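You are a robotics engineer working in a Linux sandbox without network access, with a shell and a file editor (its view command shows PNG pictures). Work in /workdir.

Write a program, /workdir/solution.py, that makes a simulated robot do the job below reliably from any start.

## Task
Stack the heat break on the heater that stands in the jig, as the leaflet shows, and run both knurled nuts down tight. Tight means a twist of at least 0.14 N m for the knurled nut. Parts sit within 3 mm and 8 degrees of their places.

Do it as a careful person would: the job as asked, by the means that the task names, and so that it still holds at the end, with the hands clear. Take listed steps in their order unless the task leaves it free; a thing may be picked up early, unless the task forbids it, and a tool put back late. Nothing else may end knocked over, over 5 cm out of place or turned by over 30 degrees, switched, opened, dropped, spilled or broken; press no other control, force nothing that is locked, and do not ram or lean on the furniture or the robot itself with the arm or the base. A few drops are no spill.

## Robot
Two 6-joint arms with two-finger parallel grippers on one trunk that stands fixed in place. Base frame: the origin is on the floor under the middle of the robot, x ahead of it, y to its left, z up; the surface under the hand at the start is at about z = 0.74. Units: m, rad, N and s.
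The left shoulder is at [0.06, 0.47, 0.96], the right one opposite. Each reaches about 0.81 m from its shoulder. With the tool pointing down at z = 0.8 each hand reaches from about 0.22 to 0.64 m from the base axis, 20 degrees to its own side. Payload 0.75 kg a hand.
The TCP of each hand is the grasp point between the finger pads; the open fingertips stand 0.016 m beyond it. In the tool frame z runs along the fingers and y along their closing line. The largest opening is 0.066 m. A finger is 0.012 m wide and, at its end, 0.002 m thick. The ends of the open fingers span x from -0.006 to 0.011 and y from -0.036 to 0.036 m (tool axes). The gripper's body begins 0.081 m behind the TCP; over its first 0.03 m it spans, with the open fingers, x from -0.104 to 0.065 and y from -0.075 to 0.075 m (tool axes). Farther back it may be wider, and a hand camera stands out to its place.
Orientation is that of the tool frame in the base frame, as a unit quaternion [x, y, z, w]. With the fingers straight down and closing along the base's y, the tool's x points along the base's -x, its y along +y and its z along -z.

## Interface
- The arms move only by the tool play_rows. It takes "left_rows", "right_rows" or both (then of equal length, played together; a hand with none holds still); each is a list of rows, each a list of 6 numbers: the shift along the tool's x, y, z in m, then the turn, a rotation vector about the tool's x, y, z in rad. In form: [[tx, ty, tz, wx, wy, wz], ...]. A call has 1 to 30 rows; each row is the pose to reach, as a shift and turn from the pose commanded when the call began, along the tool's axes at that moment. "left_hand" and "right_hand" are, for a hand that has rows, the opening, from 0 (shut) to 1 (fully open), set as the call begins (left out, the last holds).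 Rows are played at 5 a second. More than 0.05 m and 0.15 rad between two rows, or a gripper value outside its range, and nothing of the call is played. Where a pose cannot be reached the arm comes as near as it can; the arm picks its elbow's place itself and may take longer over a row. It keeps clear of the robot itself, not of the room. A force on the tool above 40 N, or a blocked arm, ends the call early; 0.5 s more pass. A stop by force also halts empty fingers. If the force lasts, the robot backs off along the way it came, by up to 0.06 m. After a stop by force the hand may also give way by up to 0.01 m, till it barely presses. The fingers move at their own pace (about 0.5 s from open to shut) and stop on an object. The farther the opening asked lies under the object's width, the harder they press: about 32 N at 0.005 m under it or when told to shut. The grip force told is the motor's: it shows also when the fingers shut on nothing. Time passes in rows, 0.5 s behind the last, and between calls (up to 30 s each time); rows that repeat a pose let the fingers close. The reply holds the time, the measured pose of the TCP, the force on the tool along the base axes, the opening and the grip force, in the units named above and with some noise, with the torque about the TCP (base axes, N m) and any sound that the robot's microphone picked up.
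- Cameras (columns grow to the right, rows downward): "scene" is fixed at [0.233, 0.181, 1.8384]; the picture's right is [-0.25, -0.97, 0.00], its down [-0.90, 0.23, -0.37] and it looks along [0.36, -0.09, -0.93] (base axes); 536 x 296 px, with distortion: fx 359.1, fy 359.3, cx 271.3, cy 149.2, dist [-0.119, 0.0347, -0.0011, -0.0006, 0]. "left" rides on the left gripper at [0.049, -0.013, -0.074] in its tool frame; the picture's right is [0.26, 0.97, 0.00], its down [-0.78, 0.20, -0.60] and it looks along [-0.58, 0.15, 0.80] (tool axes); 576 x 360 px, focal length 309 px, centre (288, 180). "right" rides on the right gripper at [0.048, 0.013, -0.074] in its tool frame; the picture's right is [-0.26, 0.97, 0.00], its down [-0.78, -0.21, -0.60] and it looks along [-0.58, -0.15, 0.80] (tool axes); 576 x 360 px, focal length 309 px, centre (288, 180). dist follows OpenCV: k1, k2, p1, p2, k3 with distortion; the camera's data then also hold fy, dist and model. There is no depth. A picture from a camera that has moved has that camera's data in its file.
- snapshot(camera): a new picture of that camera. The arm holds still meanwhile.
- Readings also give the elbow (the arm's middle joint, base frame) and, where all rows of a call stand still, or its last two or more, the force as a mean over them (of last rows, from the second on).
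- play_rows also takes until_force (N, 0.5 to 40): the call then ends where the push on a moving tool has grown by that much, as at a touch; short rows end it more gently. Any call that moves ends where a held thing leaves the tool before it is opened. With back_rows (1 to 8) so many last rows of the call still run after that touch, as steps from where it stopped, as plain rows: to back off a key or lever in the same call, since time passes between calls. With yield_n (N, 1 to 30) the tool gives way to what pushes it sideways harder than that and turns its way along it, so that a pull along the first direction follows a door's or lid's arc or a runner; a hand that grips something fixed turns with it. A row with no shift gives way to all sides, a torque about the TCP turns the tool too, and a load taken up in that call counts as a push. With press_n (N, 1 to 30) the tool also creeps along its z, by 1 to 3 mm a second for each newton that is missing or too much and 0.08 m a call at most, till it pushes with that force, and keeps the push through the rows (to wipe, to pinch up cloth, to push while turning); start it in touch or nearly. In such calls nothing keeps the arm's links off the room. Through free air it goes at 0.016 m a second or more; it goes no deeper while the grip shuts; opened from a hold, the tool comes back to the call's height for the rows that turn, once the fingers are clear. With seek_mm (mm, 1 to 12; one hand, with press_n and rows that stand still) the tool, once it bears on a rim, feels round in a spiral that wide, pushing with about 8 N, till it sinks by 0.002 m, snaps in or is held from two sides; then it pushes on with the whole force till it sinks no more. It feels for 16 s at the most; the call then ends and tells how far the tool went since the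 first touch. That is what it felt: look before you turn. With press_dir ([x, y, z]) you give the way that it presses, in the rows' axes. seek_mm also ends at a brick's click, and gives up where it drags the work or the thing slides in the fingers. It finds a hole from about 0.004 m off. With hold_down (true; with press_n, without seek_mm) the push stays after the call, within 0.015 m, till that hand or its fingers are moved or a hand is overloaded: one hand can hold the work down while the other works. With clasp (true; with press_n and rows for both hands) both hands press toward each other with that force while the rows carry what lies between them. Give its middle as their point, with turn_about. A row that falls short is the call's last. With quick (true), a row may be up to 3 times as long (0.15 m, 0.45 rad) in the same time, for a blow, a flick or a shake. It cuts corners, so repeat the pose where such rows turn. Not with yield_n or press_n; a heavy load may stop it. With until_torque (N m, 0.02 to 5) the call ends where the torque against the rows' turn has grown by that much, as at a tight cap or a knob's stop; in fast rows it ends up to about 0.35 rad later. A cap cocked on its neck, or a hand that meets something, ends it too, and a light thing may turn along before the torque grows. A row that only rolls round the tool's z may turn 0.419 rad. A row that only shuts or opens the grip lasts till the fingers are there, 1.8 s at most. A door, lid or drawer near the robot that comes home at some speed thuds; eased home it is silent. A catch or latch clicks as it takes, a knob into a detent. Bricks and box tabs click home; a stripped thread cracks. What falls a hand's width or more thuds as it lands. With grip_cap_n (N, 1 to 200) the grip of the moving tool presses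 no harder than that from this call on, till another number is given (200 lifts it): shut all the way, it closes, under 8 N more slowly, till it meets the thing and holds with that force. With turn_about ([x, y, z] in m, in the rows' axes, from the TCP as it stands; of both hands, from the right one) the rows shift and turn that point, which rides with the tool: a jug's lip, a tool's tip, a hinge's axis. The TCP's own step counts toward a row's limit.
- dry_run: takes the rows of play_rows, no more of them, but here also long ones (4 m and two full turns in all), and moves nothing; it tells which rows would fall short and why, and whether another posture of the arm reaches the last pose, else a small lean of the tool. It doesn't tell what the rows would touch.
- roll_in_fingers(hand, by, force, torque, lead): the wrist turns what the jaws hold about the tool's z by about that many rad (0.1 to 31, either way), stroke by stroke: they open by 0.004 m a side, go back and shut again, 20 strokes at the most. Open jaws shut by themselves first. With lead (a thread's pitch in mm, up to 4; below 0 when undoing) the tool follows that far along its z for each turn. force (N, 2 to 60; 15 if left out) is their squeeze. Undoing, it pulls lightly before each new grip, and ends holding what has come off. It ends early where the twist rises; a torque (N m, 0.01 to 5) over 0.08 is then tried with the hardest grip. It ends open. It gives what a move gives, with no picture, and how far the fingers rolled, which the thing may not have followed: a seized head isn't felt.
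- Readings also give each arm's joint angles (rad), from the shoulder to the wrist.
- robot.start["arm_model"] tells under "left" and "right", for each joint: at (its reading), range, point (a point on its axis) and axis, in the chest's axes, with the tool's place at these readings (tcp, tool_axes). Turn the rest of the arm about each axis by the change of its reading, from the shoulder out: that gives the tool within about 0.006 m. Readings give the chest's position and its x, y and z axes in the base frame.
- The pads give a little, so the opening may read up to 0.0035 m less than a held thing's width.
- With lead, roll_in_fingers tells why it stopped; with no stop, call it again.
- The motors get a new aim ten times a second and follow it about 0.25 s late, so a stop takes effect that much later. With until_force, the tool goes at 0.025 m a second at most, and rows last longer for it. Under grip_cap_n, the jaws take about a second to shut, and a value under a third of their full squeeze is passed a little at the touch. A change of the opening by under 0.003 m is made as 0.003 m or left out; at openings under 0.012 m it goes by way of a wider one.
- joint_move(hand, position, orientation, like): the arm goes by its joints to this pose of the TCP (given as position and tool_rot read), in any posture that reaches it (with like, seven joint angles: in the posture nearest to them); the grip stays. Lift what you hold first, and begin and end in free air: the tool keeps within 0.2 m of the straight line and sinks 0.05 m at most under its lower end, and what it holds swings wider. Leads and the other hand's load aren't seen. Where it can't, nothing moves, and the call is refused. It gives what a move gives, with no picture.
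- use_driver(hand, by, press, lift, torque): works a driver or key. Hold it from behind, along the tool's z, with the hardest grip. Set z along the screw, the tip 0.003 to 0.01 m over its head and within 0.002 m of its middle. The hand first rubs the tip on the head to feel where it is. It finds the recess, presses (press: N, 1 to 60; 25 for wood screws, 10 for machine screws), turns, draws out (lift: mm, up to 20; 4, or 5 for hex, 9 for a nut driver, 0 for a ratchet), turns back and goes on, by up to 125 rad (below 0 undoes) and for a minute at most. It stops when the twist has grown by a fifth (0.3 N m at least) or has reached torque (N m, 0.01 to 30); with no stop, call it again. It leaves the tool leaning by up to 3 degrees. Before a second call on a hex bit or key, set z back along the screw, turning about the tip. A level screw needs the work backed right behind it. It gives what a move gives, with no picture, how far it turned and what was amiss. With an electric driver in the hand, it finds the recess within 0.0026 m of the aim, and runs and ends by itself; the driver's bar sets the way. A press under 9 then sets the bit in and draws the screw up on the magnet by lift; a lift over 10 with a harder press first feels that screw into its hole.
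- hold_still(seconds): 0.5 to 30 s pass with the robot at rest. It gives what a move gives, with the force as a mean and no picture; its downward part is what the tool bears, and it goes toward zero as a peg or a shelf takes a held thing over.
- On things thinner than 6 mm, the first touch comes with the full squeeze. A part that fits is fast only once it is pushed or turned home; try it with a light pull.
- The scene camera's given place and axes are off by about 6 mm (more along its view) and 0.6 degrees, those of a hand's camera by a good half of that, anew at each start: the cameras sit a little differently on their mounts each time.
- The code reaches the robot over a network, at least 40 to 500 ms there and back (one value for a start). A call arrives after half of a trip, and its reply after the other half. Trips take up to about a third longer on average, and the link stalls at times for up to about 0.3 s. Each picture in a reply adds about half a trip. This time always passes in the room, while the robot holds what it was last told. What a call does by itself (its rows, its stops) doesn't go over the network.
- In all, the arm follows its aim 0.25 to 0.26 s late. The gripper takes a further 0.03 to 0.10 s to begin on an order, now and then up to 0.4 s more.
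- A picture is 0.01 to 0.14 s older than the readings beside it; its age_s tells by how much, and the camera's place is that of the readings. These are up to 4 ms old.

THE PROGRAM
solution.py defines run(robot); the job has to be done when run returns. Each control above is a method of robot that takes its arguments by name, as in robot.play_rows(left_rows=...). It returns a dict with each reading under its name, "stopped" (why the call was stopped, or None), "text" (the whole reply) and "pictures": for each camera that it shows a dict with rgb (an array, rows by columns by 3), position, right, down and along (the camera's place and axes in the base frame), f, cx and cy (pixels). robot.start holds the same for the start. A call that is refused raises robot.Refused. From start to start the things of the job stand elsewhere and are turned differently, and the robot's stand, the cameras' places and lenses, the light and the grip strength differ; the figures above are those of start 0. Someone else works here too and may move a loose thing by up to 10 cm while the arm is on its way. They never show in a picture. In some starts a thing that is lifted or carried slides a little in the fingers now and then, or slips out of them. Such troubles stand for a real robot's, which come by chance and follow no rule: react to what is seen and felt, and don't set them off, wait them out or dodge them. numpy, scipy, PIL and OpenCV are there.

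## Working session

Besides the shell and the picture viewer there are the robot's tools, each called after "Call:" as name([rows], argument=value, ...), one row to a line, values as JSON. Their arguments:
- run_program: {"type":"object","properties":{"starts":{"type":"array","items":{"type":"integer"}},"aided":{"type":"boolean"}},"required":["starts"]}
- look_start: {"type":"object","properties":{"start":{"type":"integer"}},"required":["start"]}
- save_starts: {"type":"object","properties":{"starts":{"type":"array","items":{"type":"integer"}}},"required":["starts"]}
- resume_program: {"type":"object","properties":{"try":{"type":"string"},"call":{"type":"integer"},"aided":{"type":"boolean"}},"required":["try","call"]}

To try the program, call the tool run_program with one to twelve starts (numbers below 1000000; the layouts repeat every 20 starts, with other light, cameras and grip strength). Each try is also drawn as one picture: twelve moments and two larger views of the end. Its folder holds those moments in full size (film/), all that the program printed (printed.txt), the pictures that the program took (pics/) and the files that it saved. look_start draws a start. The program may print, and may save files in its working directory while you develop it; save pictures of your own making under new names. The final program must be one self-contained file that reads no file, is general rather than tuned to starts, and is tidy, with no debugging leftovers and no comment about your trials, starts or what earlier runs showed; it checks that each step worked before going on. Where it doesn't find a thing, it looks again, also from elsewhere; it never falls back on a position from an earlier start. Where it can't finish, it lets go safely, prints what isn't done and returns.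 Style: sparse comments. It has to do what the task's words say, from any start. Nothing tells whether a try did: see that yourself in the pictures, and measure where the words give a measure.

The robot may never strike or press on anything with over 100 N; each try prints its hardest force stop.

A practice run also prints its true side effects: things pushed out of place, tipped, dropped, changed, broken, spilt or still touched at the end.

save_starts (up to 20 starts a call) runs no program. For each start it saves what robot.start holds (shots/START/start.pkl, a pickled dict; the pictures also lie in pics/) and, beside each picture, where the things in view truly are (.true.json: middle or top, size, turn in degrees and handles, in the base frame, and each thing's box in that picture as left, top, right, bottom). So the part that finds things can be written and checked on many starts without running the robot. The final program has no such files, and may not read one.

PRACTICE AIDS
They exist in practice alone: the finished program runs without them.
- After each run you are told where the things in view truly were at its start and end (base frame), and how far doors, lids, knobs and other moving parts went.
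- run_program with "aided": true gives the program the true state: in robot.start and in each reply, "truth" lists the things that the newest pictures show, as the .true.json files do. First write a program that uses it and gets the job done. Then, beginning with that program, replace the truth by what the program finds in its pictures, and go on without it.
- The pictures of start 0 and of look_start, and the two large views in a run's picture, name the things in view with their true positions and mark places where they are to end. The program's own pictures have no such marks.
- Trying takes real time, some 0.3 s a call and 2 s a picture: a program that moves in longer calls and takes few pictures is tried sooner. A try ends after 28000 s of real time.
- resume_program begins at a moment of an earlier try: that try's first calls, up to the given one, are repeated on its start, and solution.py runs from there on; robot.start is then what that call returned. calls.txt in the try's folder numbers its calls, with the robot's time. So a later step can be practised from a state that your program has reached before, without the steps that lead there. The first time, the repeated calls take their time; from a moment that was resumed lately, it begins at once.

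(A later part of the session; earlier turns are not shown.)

View /workdir/pics/m.png

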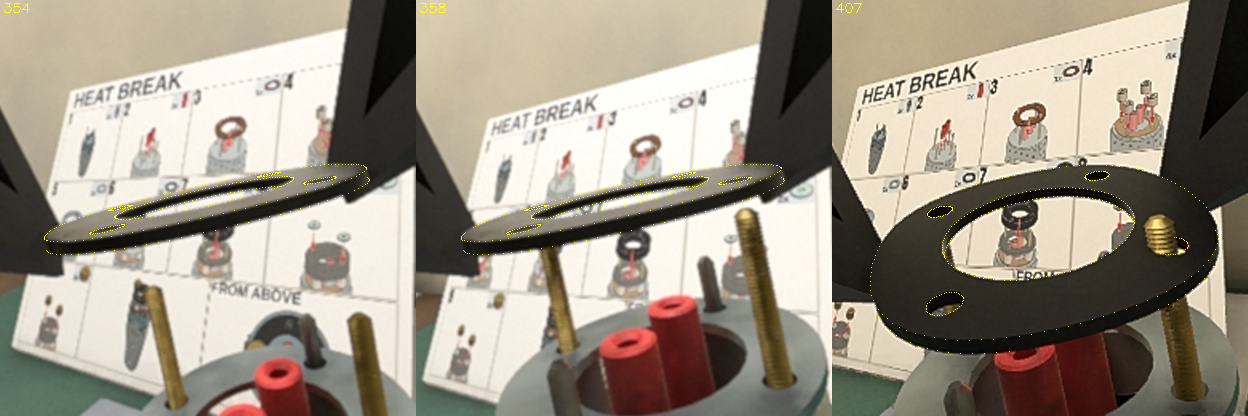

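```bash
cd /workdir && wc -l src/* dev/* && cat src/a_head.py src/b_solids.py src/c_kit.py
```

```text
    81 src/a_head.py
   136 src/b_solids.py
    89 src/c_kit.py
   213 src/d_vision.py
   220 src/e_arm.py
   194 src/f_cell.py
   342 src/g_job.py
     0 dev/G.json
    46 dev/ba.py
    41 dev/base0.py
     8 dev/cal_data.py
   138 dev/cell0.py
    28 dev/e1.py
    32 dev/e10m.py
    47 dev/e11m.py
    58 dev/e12m.py
    16 dev/e13.py
    35 dev/e2.py
    23 dev/e3.py
    34 dev/e4.py
    35 dev/e5.py
    18 dev/e6.py
    54 dev/e7.py
   196 dev/e8.py
    12 dev/e8m.py
    29 dev/e9m.py
     2 dev/ed.py
    74 dev/geo.py
   119 dev/hook.py
    66 dev/hook0.py
    32 dev/kerr.py
    53 dev/kin.py
    37 dev/kinsim.py
    17 dev/lg.py
    26 dev/lib.py
    10 dev/mk.py
    14 dev/mont.py
    18 dev/ov.py
     8 dev/ovs.py
     9 dev/poses4.pkl
    35 dev/shape.py
    15 dev/stat.py
    12 dev/t.py
    11 dev/t2.py
     9 dev/t3.py
    11 dev/tri.py
    53 dev/v0.py
  2756 total
"""Stack the heat break on the heater in the jig and run both knurled nuts down tight.

The heater is only within reach of a tilted hand, so every part is taken and set with the tool tilted.
Parts and cameras are located by fitting edge models to the pictures; the idle hand's camera watches from the side.
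"""
from contextlib import suppress
from copy import copy
from functools import cache
from itertools import product, takewhile

import cv2
import numpy as np
from scipy.spatial import ConvexHull
from scipy.spatial.transform import Rotation

MM = 0.001
DEG = np.pi / 180
UP = np.array([0.0, 0.0, 1.0])


def rot(vector):
    return Rotation.from_rotvec(vector).as_matrix()


def rotvec(matrix):
    return Rotation.from_matrix(matrix).as_rotvec()


def unit(v):
    return v / np.maximum(np.linalg.norm(v, axis=-1, keepdims=True), 1e-12)


def level(angle):
    return np.array([np.cos(angle), np.sin(angle), 0.0])


def bearing(v):
    return float(np.arctan2(v[1], v[0]))


def wrap(angle, period=2 * np.pi):
    return (angle + period / 2) % period - period / 2


def flat(v):
    return float(np.hypot(v[0], v[1]))


class Pose:
    def __init__(self, p=(0, 0, 0), R=None):
        self.p = np.array(p, float)
        self.R = np.eye(3) if R is None else R

    def __matmul__(self, other):
        return Pose(self.p + self.R @ other.p, self.R @ other.R)

    def __call__(self, points):
        return np.asarray(points) @ self.R.T + self.p

    def __add__(self, twist):
        return Pose(self.p + twist[:3], rot(twist[3:]) @ self.R if len(twist) == 6 else self.R)

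    def __sub__(self, other):
        return np.r_[self.p - other.p, rotvec(self.R @ other.R.T)]

    def inv(self):
        return Pose(-self.R.T @ self.p, self.R.T)

    @property
    def yaw(self):
        return float(np.arctan2(self.R[1, 0] - self.R[0, 1], self.R[0, 0] + self.R[1, 1]))

    @property
    def lean(self):
        return float(np.arccos(np.clip(self.R[2, 2], -1, 1)))


def upright(p, yaw=0.0):
    return Pose(p, rot(UP * yaw))


# ---------------------------------------------------------------- solids and their edges

def circle(centre, radius, z, spacing, squareness=0.0):
    n = int(np.clip(2 * np.pi * radius / spacing, 8, 120))
    a = (np.arange(n) + 0.5) * 2 * np.pi / n

    def at(a):
        r = radius - squareness * np.sin(2 * a) ** 2
        return np.c_[centre[0] + r * np.cos(a), centre[1] + r * np.sin(a), np.full(n, z)]
    return at(a), unit(at(a + 1e-3) - at(a - 1e-3))


def segment(a, b, spacing):
    n = int(np.clip(np.linalg.norm(b - a) / spacing, 1, 60))
    return a + np.outer((np.arange(n) + 0.5) / n, b - a), np.tile(unit(b - a), (n, 1))


class Tube:
    """An upright cylinder (mm), optionally bored, bevelled, tapered or flattened between its four holes."""

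    def __init__(self, r, z0, z1, bore=0.0, at=(0, 0), taper=(0, 0), squareness=0.0, holes=0.0, bevel=0.0, drawn=True):
        self.drawn = drawn
        self.r, self.z0, self.z1, self.bore = r * MM, z0 * MM, z1 * MM, bore * MM
        self.at, self.taper = np.array(at) * MM, np.array(taper) * MM
        self.squareness, self.holes, self.bevel = squareness * MM, holes * MM, bevel * MM

    def moved(self, shift):
        tube = copy(self)
        tube.at, tube.z0, tube.z1 = self.at + shift[:2], self.z0 + shift[2], self.z1 + shift[2]
        return tube

    def cloud(self):
        heights = np.linspace(self.z0, self.z1, 2 + int((self.z1 - self.z0) / (5 * MM)))
        return np.vstack([circle(self.at, self.r, z, 4 * MM)[0] for z in heights])

    def distance(self, points):
        radial = np.linalg.norm(points[:, :2] - self.at, axis=1) - self.r
        return np.max([radial, self.z0 - points[:, 2], points[:, 2] - self.z1], axis=0).min()

    def edges(self, eye, spacing):
        r_top, shoulder = self.r - self.taper[0], self.z1 - self.taper[1]
        away = eye[:2] - self.at
        out = [circle(self.at, r_top - 0.4 * self.bevel, self.z1, spacing, self.squareness),
               circle(self.at, self.r - 0.4 * self.bevel, self.z0 + 0.5 * self.bevel, spacing, self.squareness)]
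        rim = out[0][0]
        rim[:, 2] -= 0.5 * self.bevel * (1 + unit(rim[:, :2] - self.at) @ unit(away))
        if self.bore:
            out += [circle(self.at, self.bore, z, spacing) for z in (self.z0, self.z1)]
        if self.holes:
            face = self.z1 if eye[2] > self.z0 else self.z0
            out += [circle(STUD_CIRCLE * MM * level(k * np.pi / 2), self.holes, face, spacing / 2) for k in range(4)]
        if flat(away) > 1.05 * self.r and self.z1 - self.z0 > 4 * MM:
            axis = np.r_[self.at, 0]
            for side in (-1, 1):
                e = level(bearing(away) + side * np.arccos(self.r / flat(away)))
                knee = axis + self.r * e + shoulder * UP
                out.append(segment(axis + self.r * e + self.z0 * UP, knee, spacing))
                if self.taper[1]:
                    out.append(segment(knee, axis + r_top * e + self.z1 * UP, spacing))
        return out

    def hides(self, points, eye):
        skin = 0.12 * MM + self.bevel / 2
        o, d = points[:, :2] - self.at, eye - points
        dz = np.where(np.abs(d[:, 2]) < 1e-9, 1e-9, d[:, 2])
        ta, tb = (self.z0 + skin - points[:, 2]) / dz, (self.z1 - self.taper[1] * 0.7 - skin - points[:, 2]) / dz
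        a = np.maximum((d[:, :2] ** 2).sum(1), 1e-12)
        mid = -(o * d[:, :2]).sum(1) / a
        miss = (o ** 2).sum(1) - a * mid ** 2

        def half_chord(r):
            return np.sqrt(np.maximum(r * r - miss, 0) / a)
        outer = half_chord(self.r - self.squareness / 2 - skin)
        lo = np.maximum(np.maximum(np.minimum(ta, tb), mid - outer), 0)
        hi = np.minimum(np.minimum(np.maximum(ta, tb), mid + outer), 1)
        inner = half_chord(self.bore + skin if self.bore else 0.0)
        return (hi > lo) & ((lo < mid - inner) | (hi > mid + inner))


class Hull:
    """A convex solid (mm) that only hides things."""

    def __init__(self, corners):
        self.corners = np.array(corners, float) * MM
        self.planes = np.unique(ConvexHull(self.corners).equations.round(8), axis=0)

    def cloud(self):
        return self.corners

    def distance(self, points):
        return (points @ self.planes[:, :3].T + self.planes[:, 3]).max(1).min()

    def hides(self, points, eye):
        height = points @ self.planes[:, :3].T + self.planes[:, 3] + 0.12 * MM
        climb = (eye - points) @ self.planes[:, :3].T
        climb[np.abs(climb) < 1e-12] = 1e-12
        t = -height / climb
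        return np.where(climb > 0, t, 1).min(1, initial=1) > np.where(climb < 0, t, 0).max(1, initial=0)


class Box(Hull):
    def __init__(self, xs, ys, zs, drawn=True):
        super().__init__([(x, y, z) for x in xs for y in ys for z in zs])
        self.drawn = drawn

    def cloud(self):
        spans = [np.linspace(a, b, 2 + int((b - a) / (12 * MM))) for a, b in zip(self.corners[0], self.corners[-1])]
        return np.stack(np.meshgrid(*spans), -1).reshape(-1, 3)

    def edges(self, eye, spacing):
        c = self.corners
        return [segment(c[i], c[i | bit], 2 * spacing) for i in range(8) for bit in (1, 2, 4) if not i & bit]


class Body:
    def __init__(self, solids, pose):
        self.solids, self.pose = solids, pose

    def cloud(self):
        return self.pose(np.vstack([solid.cloud() for solid in self.solids]))

    def distance(self, points):
        points = self.pose.inv()(points)
        return min(solid.distance(points) for solid in self.solids)

    def edges(self, eye, spacing):
        local = self.pose.inv()(eye)
        found = [e for solid in self.solids if solid.drawn for e in solid.edges(local, spacing)]
        return np.vstack([e[0] for e in found]), np.vstack([e[1] for e in found])

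    def hides(self, points, eye):
        back = self.pose.inv()
        points, eye = back(points), back(eye)
        return np.any([solid.hides(points, eye) for solid in self.solids], axis=0)


# ---------------------------------------------------------------- the kit and the gripper (mm)

TABLE_TOP, BOARD_TOP = 740 * MM, 750 * MM
STAND_HEIGHT = 12
RING_STANDS = [(75, 220), (75, 130), (75, -130)]
WASHER_STANDS = [(-15, -120), (-70, -120)]
BOARD = ([Box((-165, 165), (-280, 280), (-10, 0)), Box((-14, 34), (-47.8, 47.8), (12, 105.8)),
          Box((-26, 34), (-70, 70), (0, 12.5), drawn=False)]
         + [Tube(19, 0, STAND_HEIGHT, at=at, drawn=False) for at in RING_STANDS]
         + [Tube(13.5, STAND_HEIGHT, 16, at=at) for at in RING_STANDS]
         + [Tube(4, 0, STAND_HEIGHT, at=at, drawn=False) for at in WASHER_STANDS])
HEATER_IN_JIG = Pose(np.array([10, 0, 152.2]) * MM)

STUD_CIRCLE = 22.5
LONG_STUDS = [Tube(1.9, 0, 43.9, at=(0, s * STUD_CIRCLE), taper=(0.85, 1.2)) for s in (-1, 1)]
SHORT_STUDS = [Tube(1.75, 0, 28.8, at=(s * STUD_CIRCLE, 0), taper=(1.0, 1.5)) for s in (1, -1)]
TERMINALS = [Tube(1.3, 0, 21.9, at=(s * 7.5, 0), taper=(0.75, 1.1)) for s in (1, -1)]
PINS = LONG_STUDS + SHORT_STUDS + TERMINALS
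HEATER = [Tube(31.1, -3, 0), Box((-18, 18), (-31, 31), (-46, -3), drawn=False)] + PINS

FINGER_END = [(x, y, 15.5) for x in (-0.8, 9.2) for y in (0, 3)] + [(x, y, -30) for x in (-17, 17) for y in (3, 27)]
FINGER_ROOT = [(x, y, z) for x, z in ((-17, -28), (17, -28), (28, -38), (-30, -80), (30, -80)) for y in (3, 33)]
FINGERS = {s: [Hull(np.array(c) * [1, s, 1]) for c in (FINGER_END, FINGER_ROOT)] for s in (1, -1)}
PALM = [Box((-104, 65), (-75, 75), (-200, -81), drawn=False)]
PINCH = np.array([4, 0, 11]) * MM
FULL_GAP = 66 * MM


# Lightness against the board, redness and yellowness.
COLOURS = {"red": (1.0, 0.31, 0.01), "orange": (0.8, 0.22, 0.29), "brass": (0.9, 0.08, 0.3), "pale": (0.9, 0, 0.02),
           "black": (0.28, 0.02, 0.05), "green": (0.55, -0.18, 0.12)}


class Kind:
    def __init__(self, name, solids, colour, grip_height, stands=()):
        self.name, self.solids, self.colour, self.stands = name, solids, colour, stands
        self.grip_height = grip_height * MM
        self.radius, self.height = solids[0].r, solids[0].z1
        self.width = 2 * (self.radius - solids[0].squareness)
        self.is_ring = bool(solids[0].holes)
        self.reversible = len(solids) == 1
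        self.flip = Pose(UP * self.height, rot([np.pi, 0, 0]))

    def ways_to_rest(self):
        """The poses in which such a part may rest on a level top: on its foot, on its head or on its side."""
        yield [upright(np.zeros(3), yaw * DEG) for yaw in range(0, 90 if self.is_ring else 1, 5)]
        if not self.reversible:
            yield [self.flip]
        if self.height > self.radius:
            lying = Pose((-self.height / 2, 0, 0), rot([0, np.pi / 2, 0]))
            for half in range(1 if self.reversible else 2):
                yield [upright(UP * self.radius, yaw * DEG + half * np.pi) @ lying for yaw in range(0, 180, 10)]

    def upper_face(self, pose):
        tube, up = self.solids[0], pose.R[2]
        if abs(up[2]) > 0.7:
            radius = (tube.r + tube.bore) / 2 if self.reversible else 0.75 * tube.r
            return pose(circle((0, 0), radius, tube.z1 if up[2] > 0 else tube.z0, MM)[0])
        return pose(tube.r * level(bearing(up)) + np.outer(np.linspace(tube.z0 + MM, tube.z1 - MM, 20), UP))


SLEEVE = Kind("red sleeve", [Tube(4.7, 0, 24.5, 1.8)], "red", 20)
BROWN_RING = Kind("brown fibre ring", [Tube(28.5, 0, 1.8, 15.9, squareness=1.55, holes=2.45)], "orange", 1, RING_STANDS)
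SPACER = Kind("ceramic spacer", [Tube(6.1, 0, 13.8, 2.15, bevel=0.3)], "pale", 10)
STEEL_RING = Kind("steel backing ring", [Tube(28.5, 0, 1.8, 15.9, holes=2.45)], "pale", 1, RING_STANDS)
BLACK_RING = Kind("black fibre ring", [Tube(28.5, 0, 1.8, 15.9, squareness=1.55, holes=2.45)], "black", 1, RING_STANDS)
COLLAR = Kind("black collar", [Tube(28.5, 0, 12, 15.9, holes=2.45)], "black", 10)
WASHER = Kind("washer", [Tube(8, 0, 1.9, 2.15, bevel=0.5)], "pale", 1, WASHER_STANDS)
NUT = Kind("knurled nut", [Tube(10, 3, 12.9, 1.9, bevel=0.7), Tube(6, 0, 3.1)], "brass", 11)


class Seat:
    """Where a part comes to rest on the heater's plate, and how high the pin is that it goes over."""

    def __init__(self, kind, pin, height):
        self.kind, self.z = kind, height * MM
        self.at, self.top = (pin.at, pin.z1) if pin else (np.zeros(2), LONG_STUDS[0].z1)

    def pose(self, z, yaw=0.0):
        return upright(np.r_[self.at, z], yaw)


LEAFLET = ([Seat(SLEEVE, pin, 0) for pin in TERMINALS] + [Seat(BROWN_RING, None, 0)]
           + [Seat(SPACER, pin, 2) for pin in (LONG_STUDS[0], *SHORT_STUDS, LONG_STUDS[1])]
           + [Seat(STEEL_RING, None, 16), Seat(BLACK_RING, None, 18), Seat(COLLAR, None, 20)]
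           + [Seat(kind, pin, height) for kind, height in ((WASHER, 32), (NUT, 38.3)) for pin in LONG_STUDS[::-1]])
NUT_DOWN = 34 * MM
```

```bash
cd /workdir && cat src/d_vision.py
```

```text
# ---------------------------------------------------------------- pictures

def spread(mm, degrees=0.0):
    return np.r_[np.broadcast_to(mm, 3) * MM, np.broadcast_to(degrees, 3) * DEG]


class View:
    """A picture, the pose of its camera and the bodies that may hide one another in it."""

    def __init__(self, reply, camera, pose=None, bodies=(), fingers=()):
        picture, self.camera = reply["pictures"][camera], camera
        self.rgb = np.asarray(picture["rgb"], np.float32)
        r, g, b = cv2.split(self.rgb)
        self.tones = cv2.merge([0.3 * r + 0.55 * g + 0.15 * b, 0.9 * (r - g), 0.9 * ((r + g) / 2 - b)])
        self.f, self.centre = picture["f"], np.array([picture["cx"], picture["cy"]]) - 0.5
        self.radial = np.asarray(picture.get("dist", (0, 0)))[:2]
        self.size = np.array(self.rgb.shape[1::-1])
        axes = np.array([picture["right"], picture["down"], picture["along"]]).T
        self.pose = pose or Pose(picture["position"], rot(rotvec(axes)))
        self.bodies = list(bodies)
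        self.fingers = [Body(finger.solids, self.pose.inv() @ finger.pose) for finger in fingers]

    def project(self, points):
        c = self.pose.inv()(points)
        xy = np.clip(c[..., :2] / np.maximum(c[..., 2:], 1e-6), -3, 3)
        if self.radial.any():
            r2 = (xy ** 2).sum(-1, keepdims=True)
            xy = xy * (1 + self.radial[0] * r2 + self.radial[1] * r2 ** 2)
        return self.f * xy + self.centre

    def inside(self, uv):
        return np.all((uv > 3) & (uv < self.size - 4), axis=-1)

    def sees(self, points, also=()):
        seen = self.inside(self.project(points))
        for finger in self.fingers:
            seen &= ~finger.hides(self.pose.inv()(points), np.zeros(3))
        for body in {*self.bodies, *also}:
            if seen.any():
                seen[seen] = ~body.hides(points[seen], self.pose.p)
        return seen

    def scale(self, point):
        return self.f / np.linalg.norm(self.pose.p - point)

    def colours(self, points, also=()):
        return sample(self.rgb, self.project(points)[None])[0][self.sees(points, also)]

    def outline(self, body):
        points, tangents = body.edges(self.pose.p, 2.5 / self.scale(body.pose.p))
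        seen = self.sees(body.pose(points), [body])
        return points[seen], tangents[seen]

    def trace(self, pose, points, tangents):
        uv = self.project(pose(points))
        along = unit(self.project(pose(points + 1e-5 * tangents)) - uv)
        return uv, along[:, ::-1] * [1, -1]

    def crossings(self, uv, normal, reach):
        """Offsets and strengths of the edges that cross each normal."""
        s = np.arange(-reach - 1.25, reach + 1.3, 0.5)
        along = normal[:, None, ::-1] * [1, -1]
        line = uv[:, None] + s[:, None] * normal[:, None]
        profile = np.mean([sample(self.tones, line + k * along) for k in (-1.2, 0, 1.2)], axis=0)
        step = np.linalg.norm(profile[:, 3:] - profile[:, :-3], axis=2)
        a, b, c = step[:, :-2], step[:, 1:-1], step[:, 2:]
        peak = (b > a) & (b >= c) & (b > 4)
        offset = s[1:-4] + 0.75 + 0.25 * (c - a) / np.maximum(2 * b - a - c, 1e-6) * peak
        rival = np.maximum(cv2.dilate(b, np.ones((1, 11))), 1e-6)
        return offset, peak * b / (b + 15) * np.minimum(1, 1.5 * b / rival) ** 2


def sample(image, uv):
    uv = uv.astype(np.float32)
    return cv2.remap(image, uv[..., 0], uv[..., 1], cv2.INTER_LINEAR, borderMode=cv2.BORDER_REPLICATE)


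def grain(tones, blur):
    """The direction of the edge at each pixel as a doubled angle, fading where there is no contrast."""
    smooth = cv2.GaussianBlur(tones, (0, 0), blur)
    gx, gy = cv2.Sobel(smooth, -1, 1, 0) / 8, cv2.Sobel(smooth, -1, 0, 1) / 8
    xx, xy, yy = (gx * gx).sum(2), (gx * gy).sum(2), (gy * gy).sum(2)
    power = xx + yy
    power = 0.6 * power + 0.4 * cv2.dilate(power, np.ones((5, 5))) + 6 / blur ** 2
    return cv2.merge([(xx - yy) / power, 2 * xy / power])


def doubled(normal):
    return np.stack([normal[..., 0] ** 2 - normal[..., 1] ** 2, 2 * normal[..., 0] * normal[..., 1]], -1)


def best_shift(view, bodies, reach, rolls=(0.0,)):
    """The shift and roll in the picture that lay the bodies' outlines best on its edges."""
    traces = [view.trace(body.pose, *view.outline(body)) for body in bodies]
    uv, normal = (np.vstack(t) for t in zip(*traces))
    if not len(uv):
        return np.zeros(2), 0.0
    step = 1 if reach < 20 else 2
    field = cv2.copyMakeBorder(grain(view.tones, step)[1:-1, 1:-1], 1, 1, 1, 1, cv2.BORDER_CONSTANT)
    span = np.arange(-int(reach), int(reach) + 1, step)
    shifts = np.stack(np.meshgrid(span, span), -1).reshape(-1, 1, 2)
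    every = 1 + len(uv) // 500
    uv, wanted = uv[::every] - view.centre, doubled(normal[::every])
    scores = np.array([(sample(field, uv @ rot(UP * roll)[:2, :2].T + view.centre + shifts) * wanted).sum(2).mean(1)
                       for roll in rolls]) - 0.04 * (shifts ** 2).sum((1, 2)) / reach ** 2
    i, k = np.unravel_index(scores.argmax(), scores.shape)
    return shifts[k, 0], rolls[i]


def aim_camera(view, bodies, reach, rolls=(0.0,)):
    (du, dv), roll = best_shift(view, bodies, reach, rolls)
    view.pose = view.pose @ Pose(R=rot([dv / view.f, -du / view.f, -roll]))


def aim_body(view, body, reach):
    scale = view.scale(body.pose.p)
    shift, _ = best_shift(view, [body], reach * scale)
    body.pose = body.pose + view.pose.R[:, :2] @ shift / scale


class Fit:
    """Moves cameras and bodies, each held to a prior (pose, spread), till the outlines lie on the pictures' edges."""

    def __init__(self, views, bodies, priors, coarsest=2.5):
        self.priors = priors
        self.columns = {item: slice(6 * i, 6 * i + 6) for i, item in enumerate(priors)}
        self.stiffness = np.diag(1 / np.maximum(np.concatenate([s for _, s in priors.values()]), 1e-6) ** 2)
        self.matches = {}
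        for width in [w for w in (6, 4, 2.5, 1.5, 1, 0.7) if w <= coarsest]:
            pairs = []
            for view in views:
                for body in bodies:
                    points, tangents = view.outline(body)
                    self.matches[view, body] = np.zeros(0)
                    if len(points):
                        uv, normal = view.trace(body.pose, points, tangents)
                        pairs.append((view, body, points, uv, normal, *view.crossings(uv, normal, 2.5 * width + 2)))
            for _ in range(3):
                self.step(pairs, width)

    def step(self, pairs, width):
        self.information = np.zeros_like(self.stiffness)
        pull = self.stiffness @ np.concatenate([pose - item.pose for item, (pose, _) in self.priors.items()])
        for view, body, points, uv, normal, offsets, strengths in pairs:
            world = body.pose(points)
            misses = offsets - ((view.project(world) - uv) * normal).sum(1, keepdims=True)
            weights = strengths * np.exp(-0.5 * (misses / width) ** 2)
            chosen = np.arange(len(points)), weights.argmax(1)
            self.matches[view, body] = weights[chosen]
            c = view.pose.inv()(world)
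            slope = (view.f / c[:, 2:] * np.c_[normal, -(normal * c[:, :2]).sum(1) / c[:, 2]]) @ view.pose.R.T
            J = np.zeros((len(points), len(pull)))
            for item, sign in ((body, 1), (view, -1)):
                if item in self.columns:
                    J[:, self.columns[item]] = sign * np.c_[slope, np.cross(world - item.pose.p, slope)]
            weighted = J.T * weights[chosen] / (0.4 + 0.4 * width) ** 2
            self.information += weighted @ J
            pull += weighted @ misses[chosen]
        change = np.linalg.solve(self.information + self.stiffness, pull)
        for item, columns in self.columns.items():
            item.pose = item.pose + change[columns]

    def support(self, body, view=None):
        """The share of the body's visible outline that lies on an edge."""
        found = np.concatenate([[]] + [m for (v, b), m in self.matches.items() if b is body and view in (v, None)])
        return float((found > 0.2).sum() / max(len(found), 12))


class Plan:
    """Lays pictures out on level planes, as seen from straight above, to search them for a body's outline."""

    def __init__(self, views, middle, reach, cell):
        self.views, self.cell, self.fields = views, cell, {}
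        xs, ys = (m + np.arange(-r, r, cell) for m, r in zip(middle[:2], reach))
        self.grid = np.stack([*np.meshgrid(xs, ys), np.zeros((len(ys), len(xs)))], -1)

    def field(self, z):
        z = round(z / (2 * self.cell)) * 2 * self.cell
        if z not in self.fields:
            size = self.grid.shape[1::-1]
            coarse = cv2.resize(self.grid, None, fx=0.2, fy=0.2) + UP * z
            total, count = 0.0, 0.7
            for view in self.views:
                seen = view.sees(coarse.reshape(-1, 3)).reshape(coarse.shape[:2])
                seen = cv2.resize(seen.astype(np.float32), size)[..., None]
                total = total + seen * grain(sample(view.tones, view.project(self.grid + UP * z)), 1.2)
                count = count + seen
            self.fields[z] = total / count
        return self.fields[z]

    def scores(self, body):
        """How well a body that stands over the origin would match at each point of the grid."""
        eye = body.pose.p + UP * 10
        points, tangents = body.edges(eye, self.cell)
        points, tangents = body.pose(points), tangents @ body.pose.R.T
        seen = ~body.hides(points, eye) & (np.abs(tangents[:, 2]) < 0.8)
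        points, normals = points[seen], unit(tangents[seen, 1::-1] * [1, -1])
        cells = np.rint(points[:, :2] / self.cell).astype(int)
        half = np.abs(cells).max()
        kernel = np.zeros((2 * half + 1, 2 * half + 1, 2), np.float32)
        np.add.at(kernel, (cells[:, 1] + half, cells[:, 0] + half), doubled(normals) / len(points))
        field = self.field(np.percentile(points[:, 2], 70))
        return sum(cv2.filter2D(field[..., i], -1, kernel[..., i], borderType=cv2.BORDER_CONSTANT) for i in range(2))

    def matches(self, solids, attitudes, count, allowed=True):
        scores = np.array([self.scores(Body(solids, attitude)) for attitude in attitudes])
        best = scores.max(0) * allowed
        rows, columns = np.nonzero((best == cv2.dilate(best, np.ones((15, 15)))) & (best > 0.05))
        order = np.argsort(-best[rows, columns])[:count]
        return [attitudes[scores[:, r, c].argmax()] + self.grid[r, c] for r, c in zip(rows[order], columns[order])]
```

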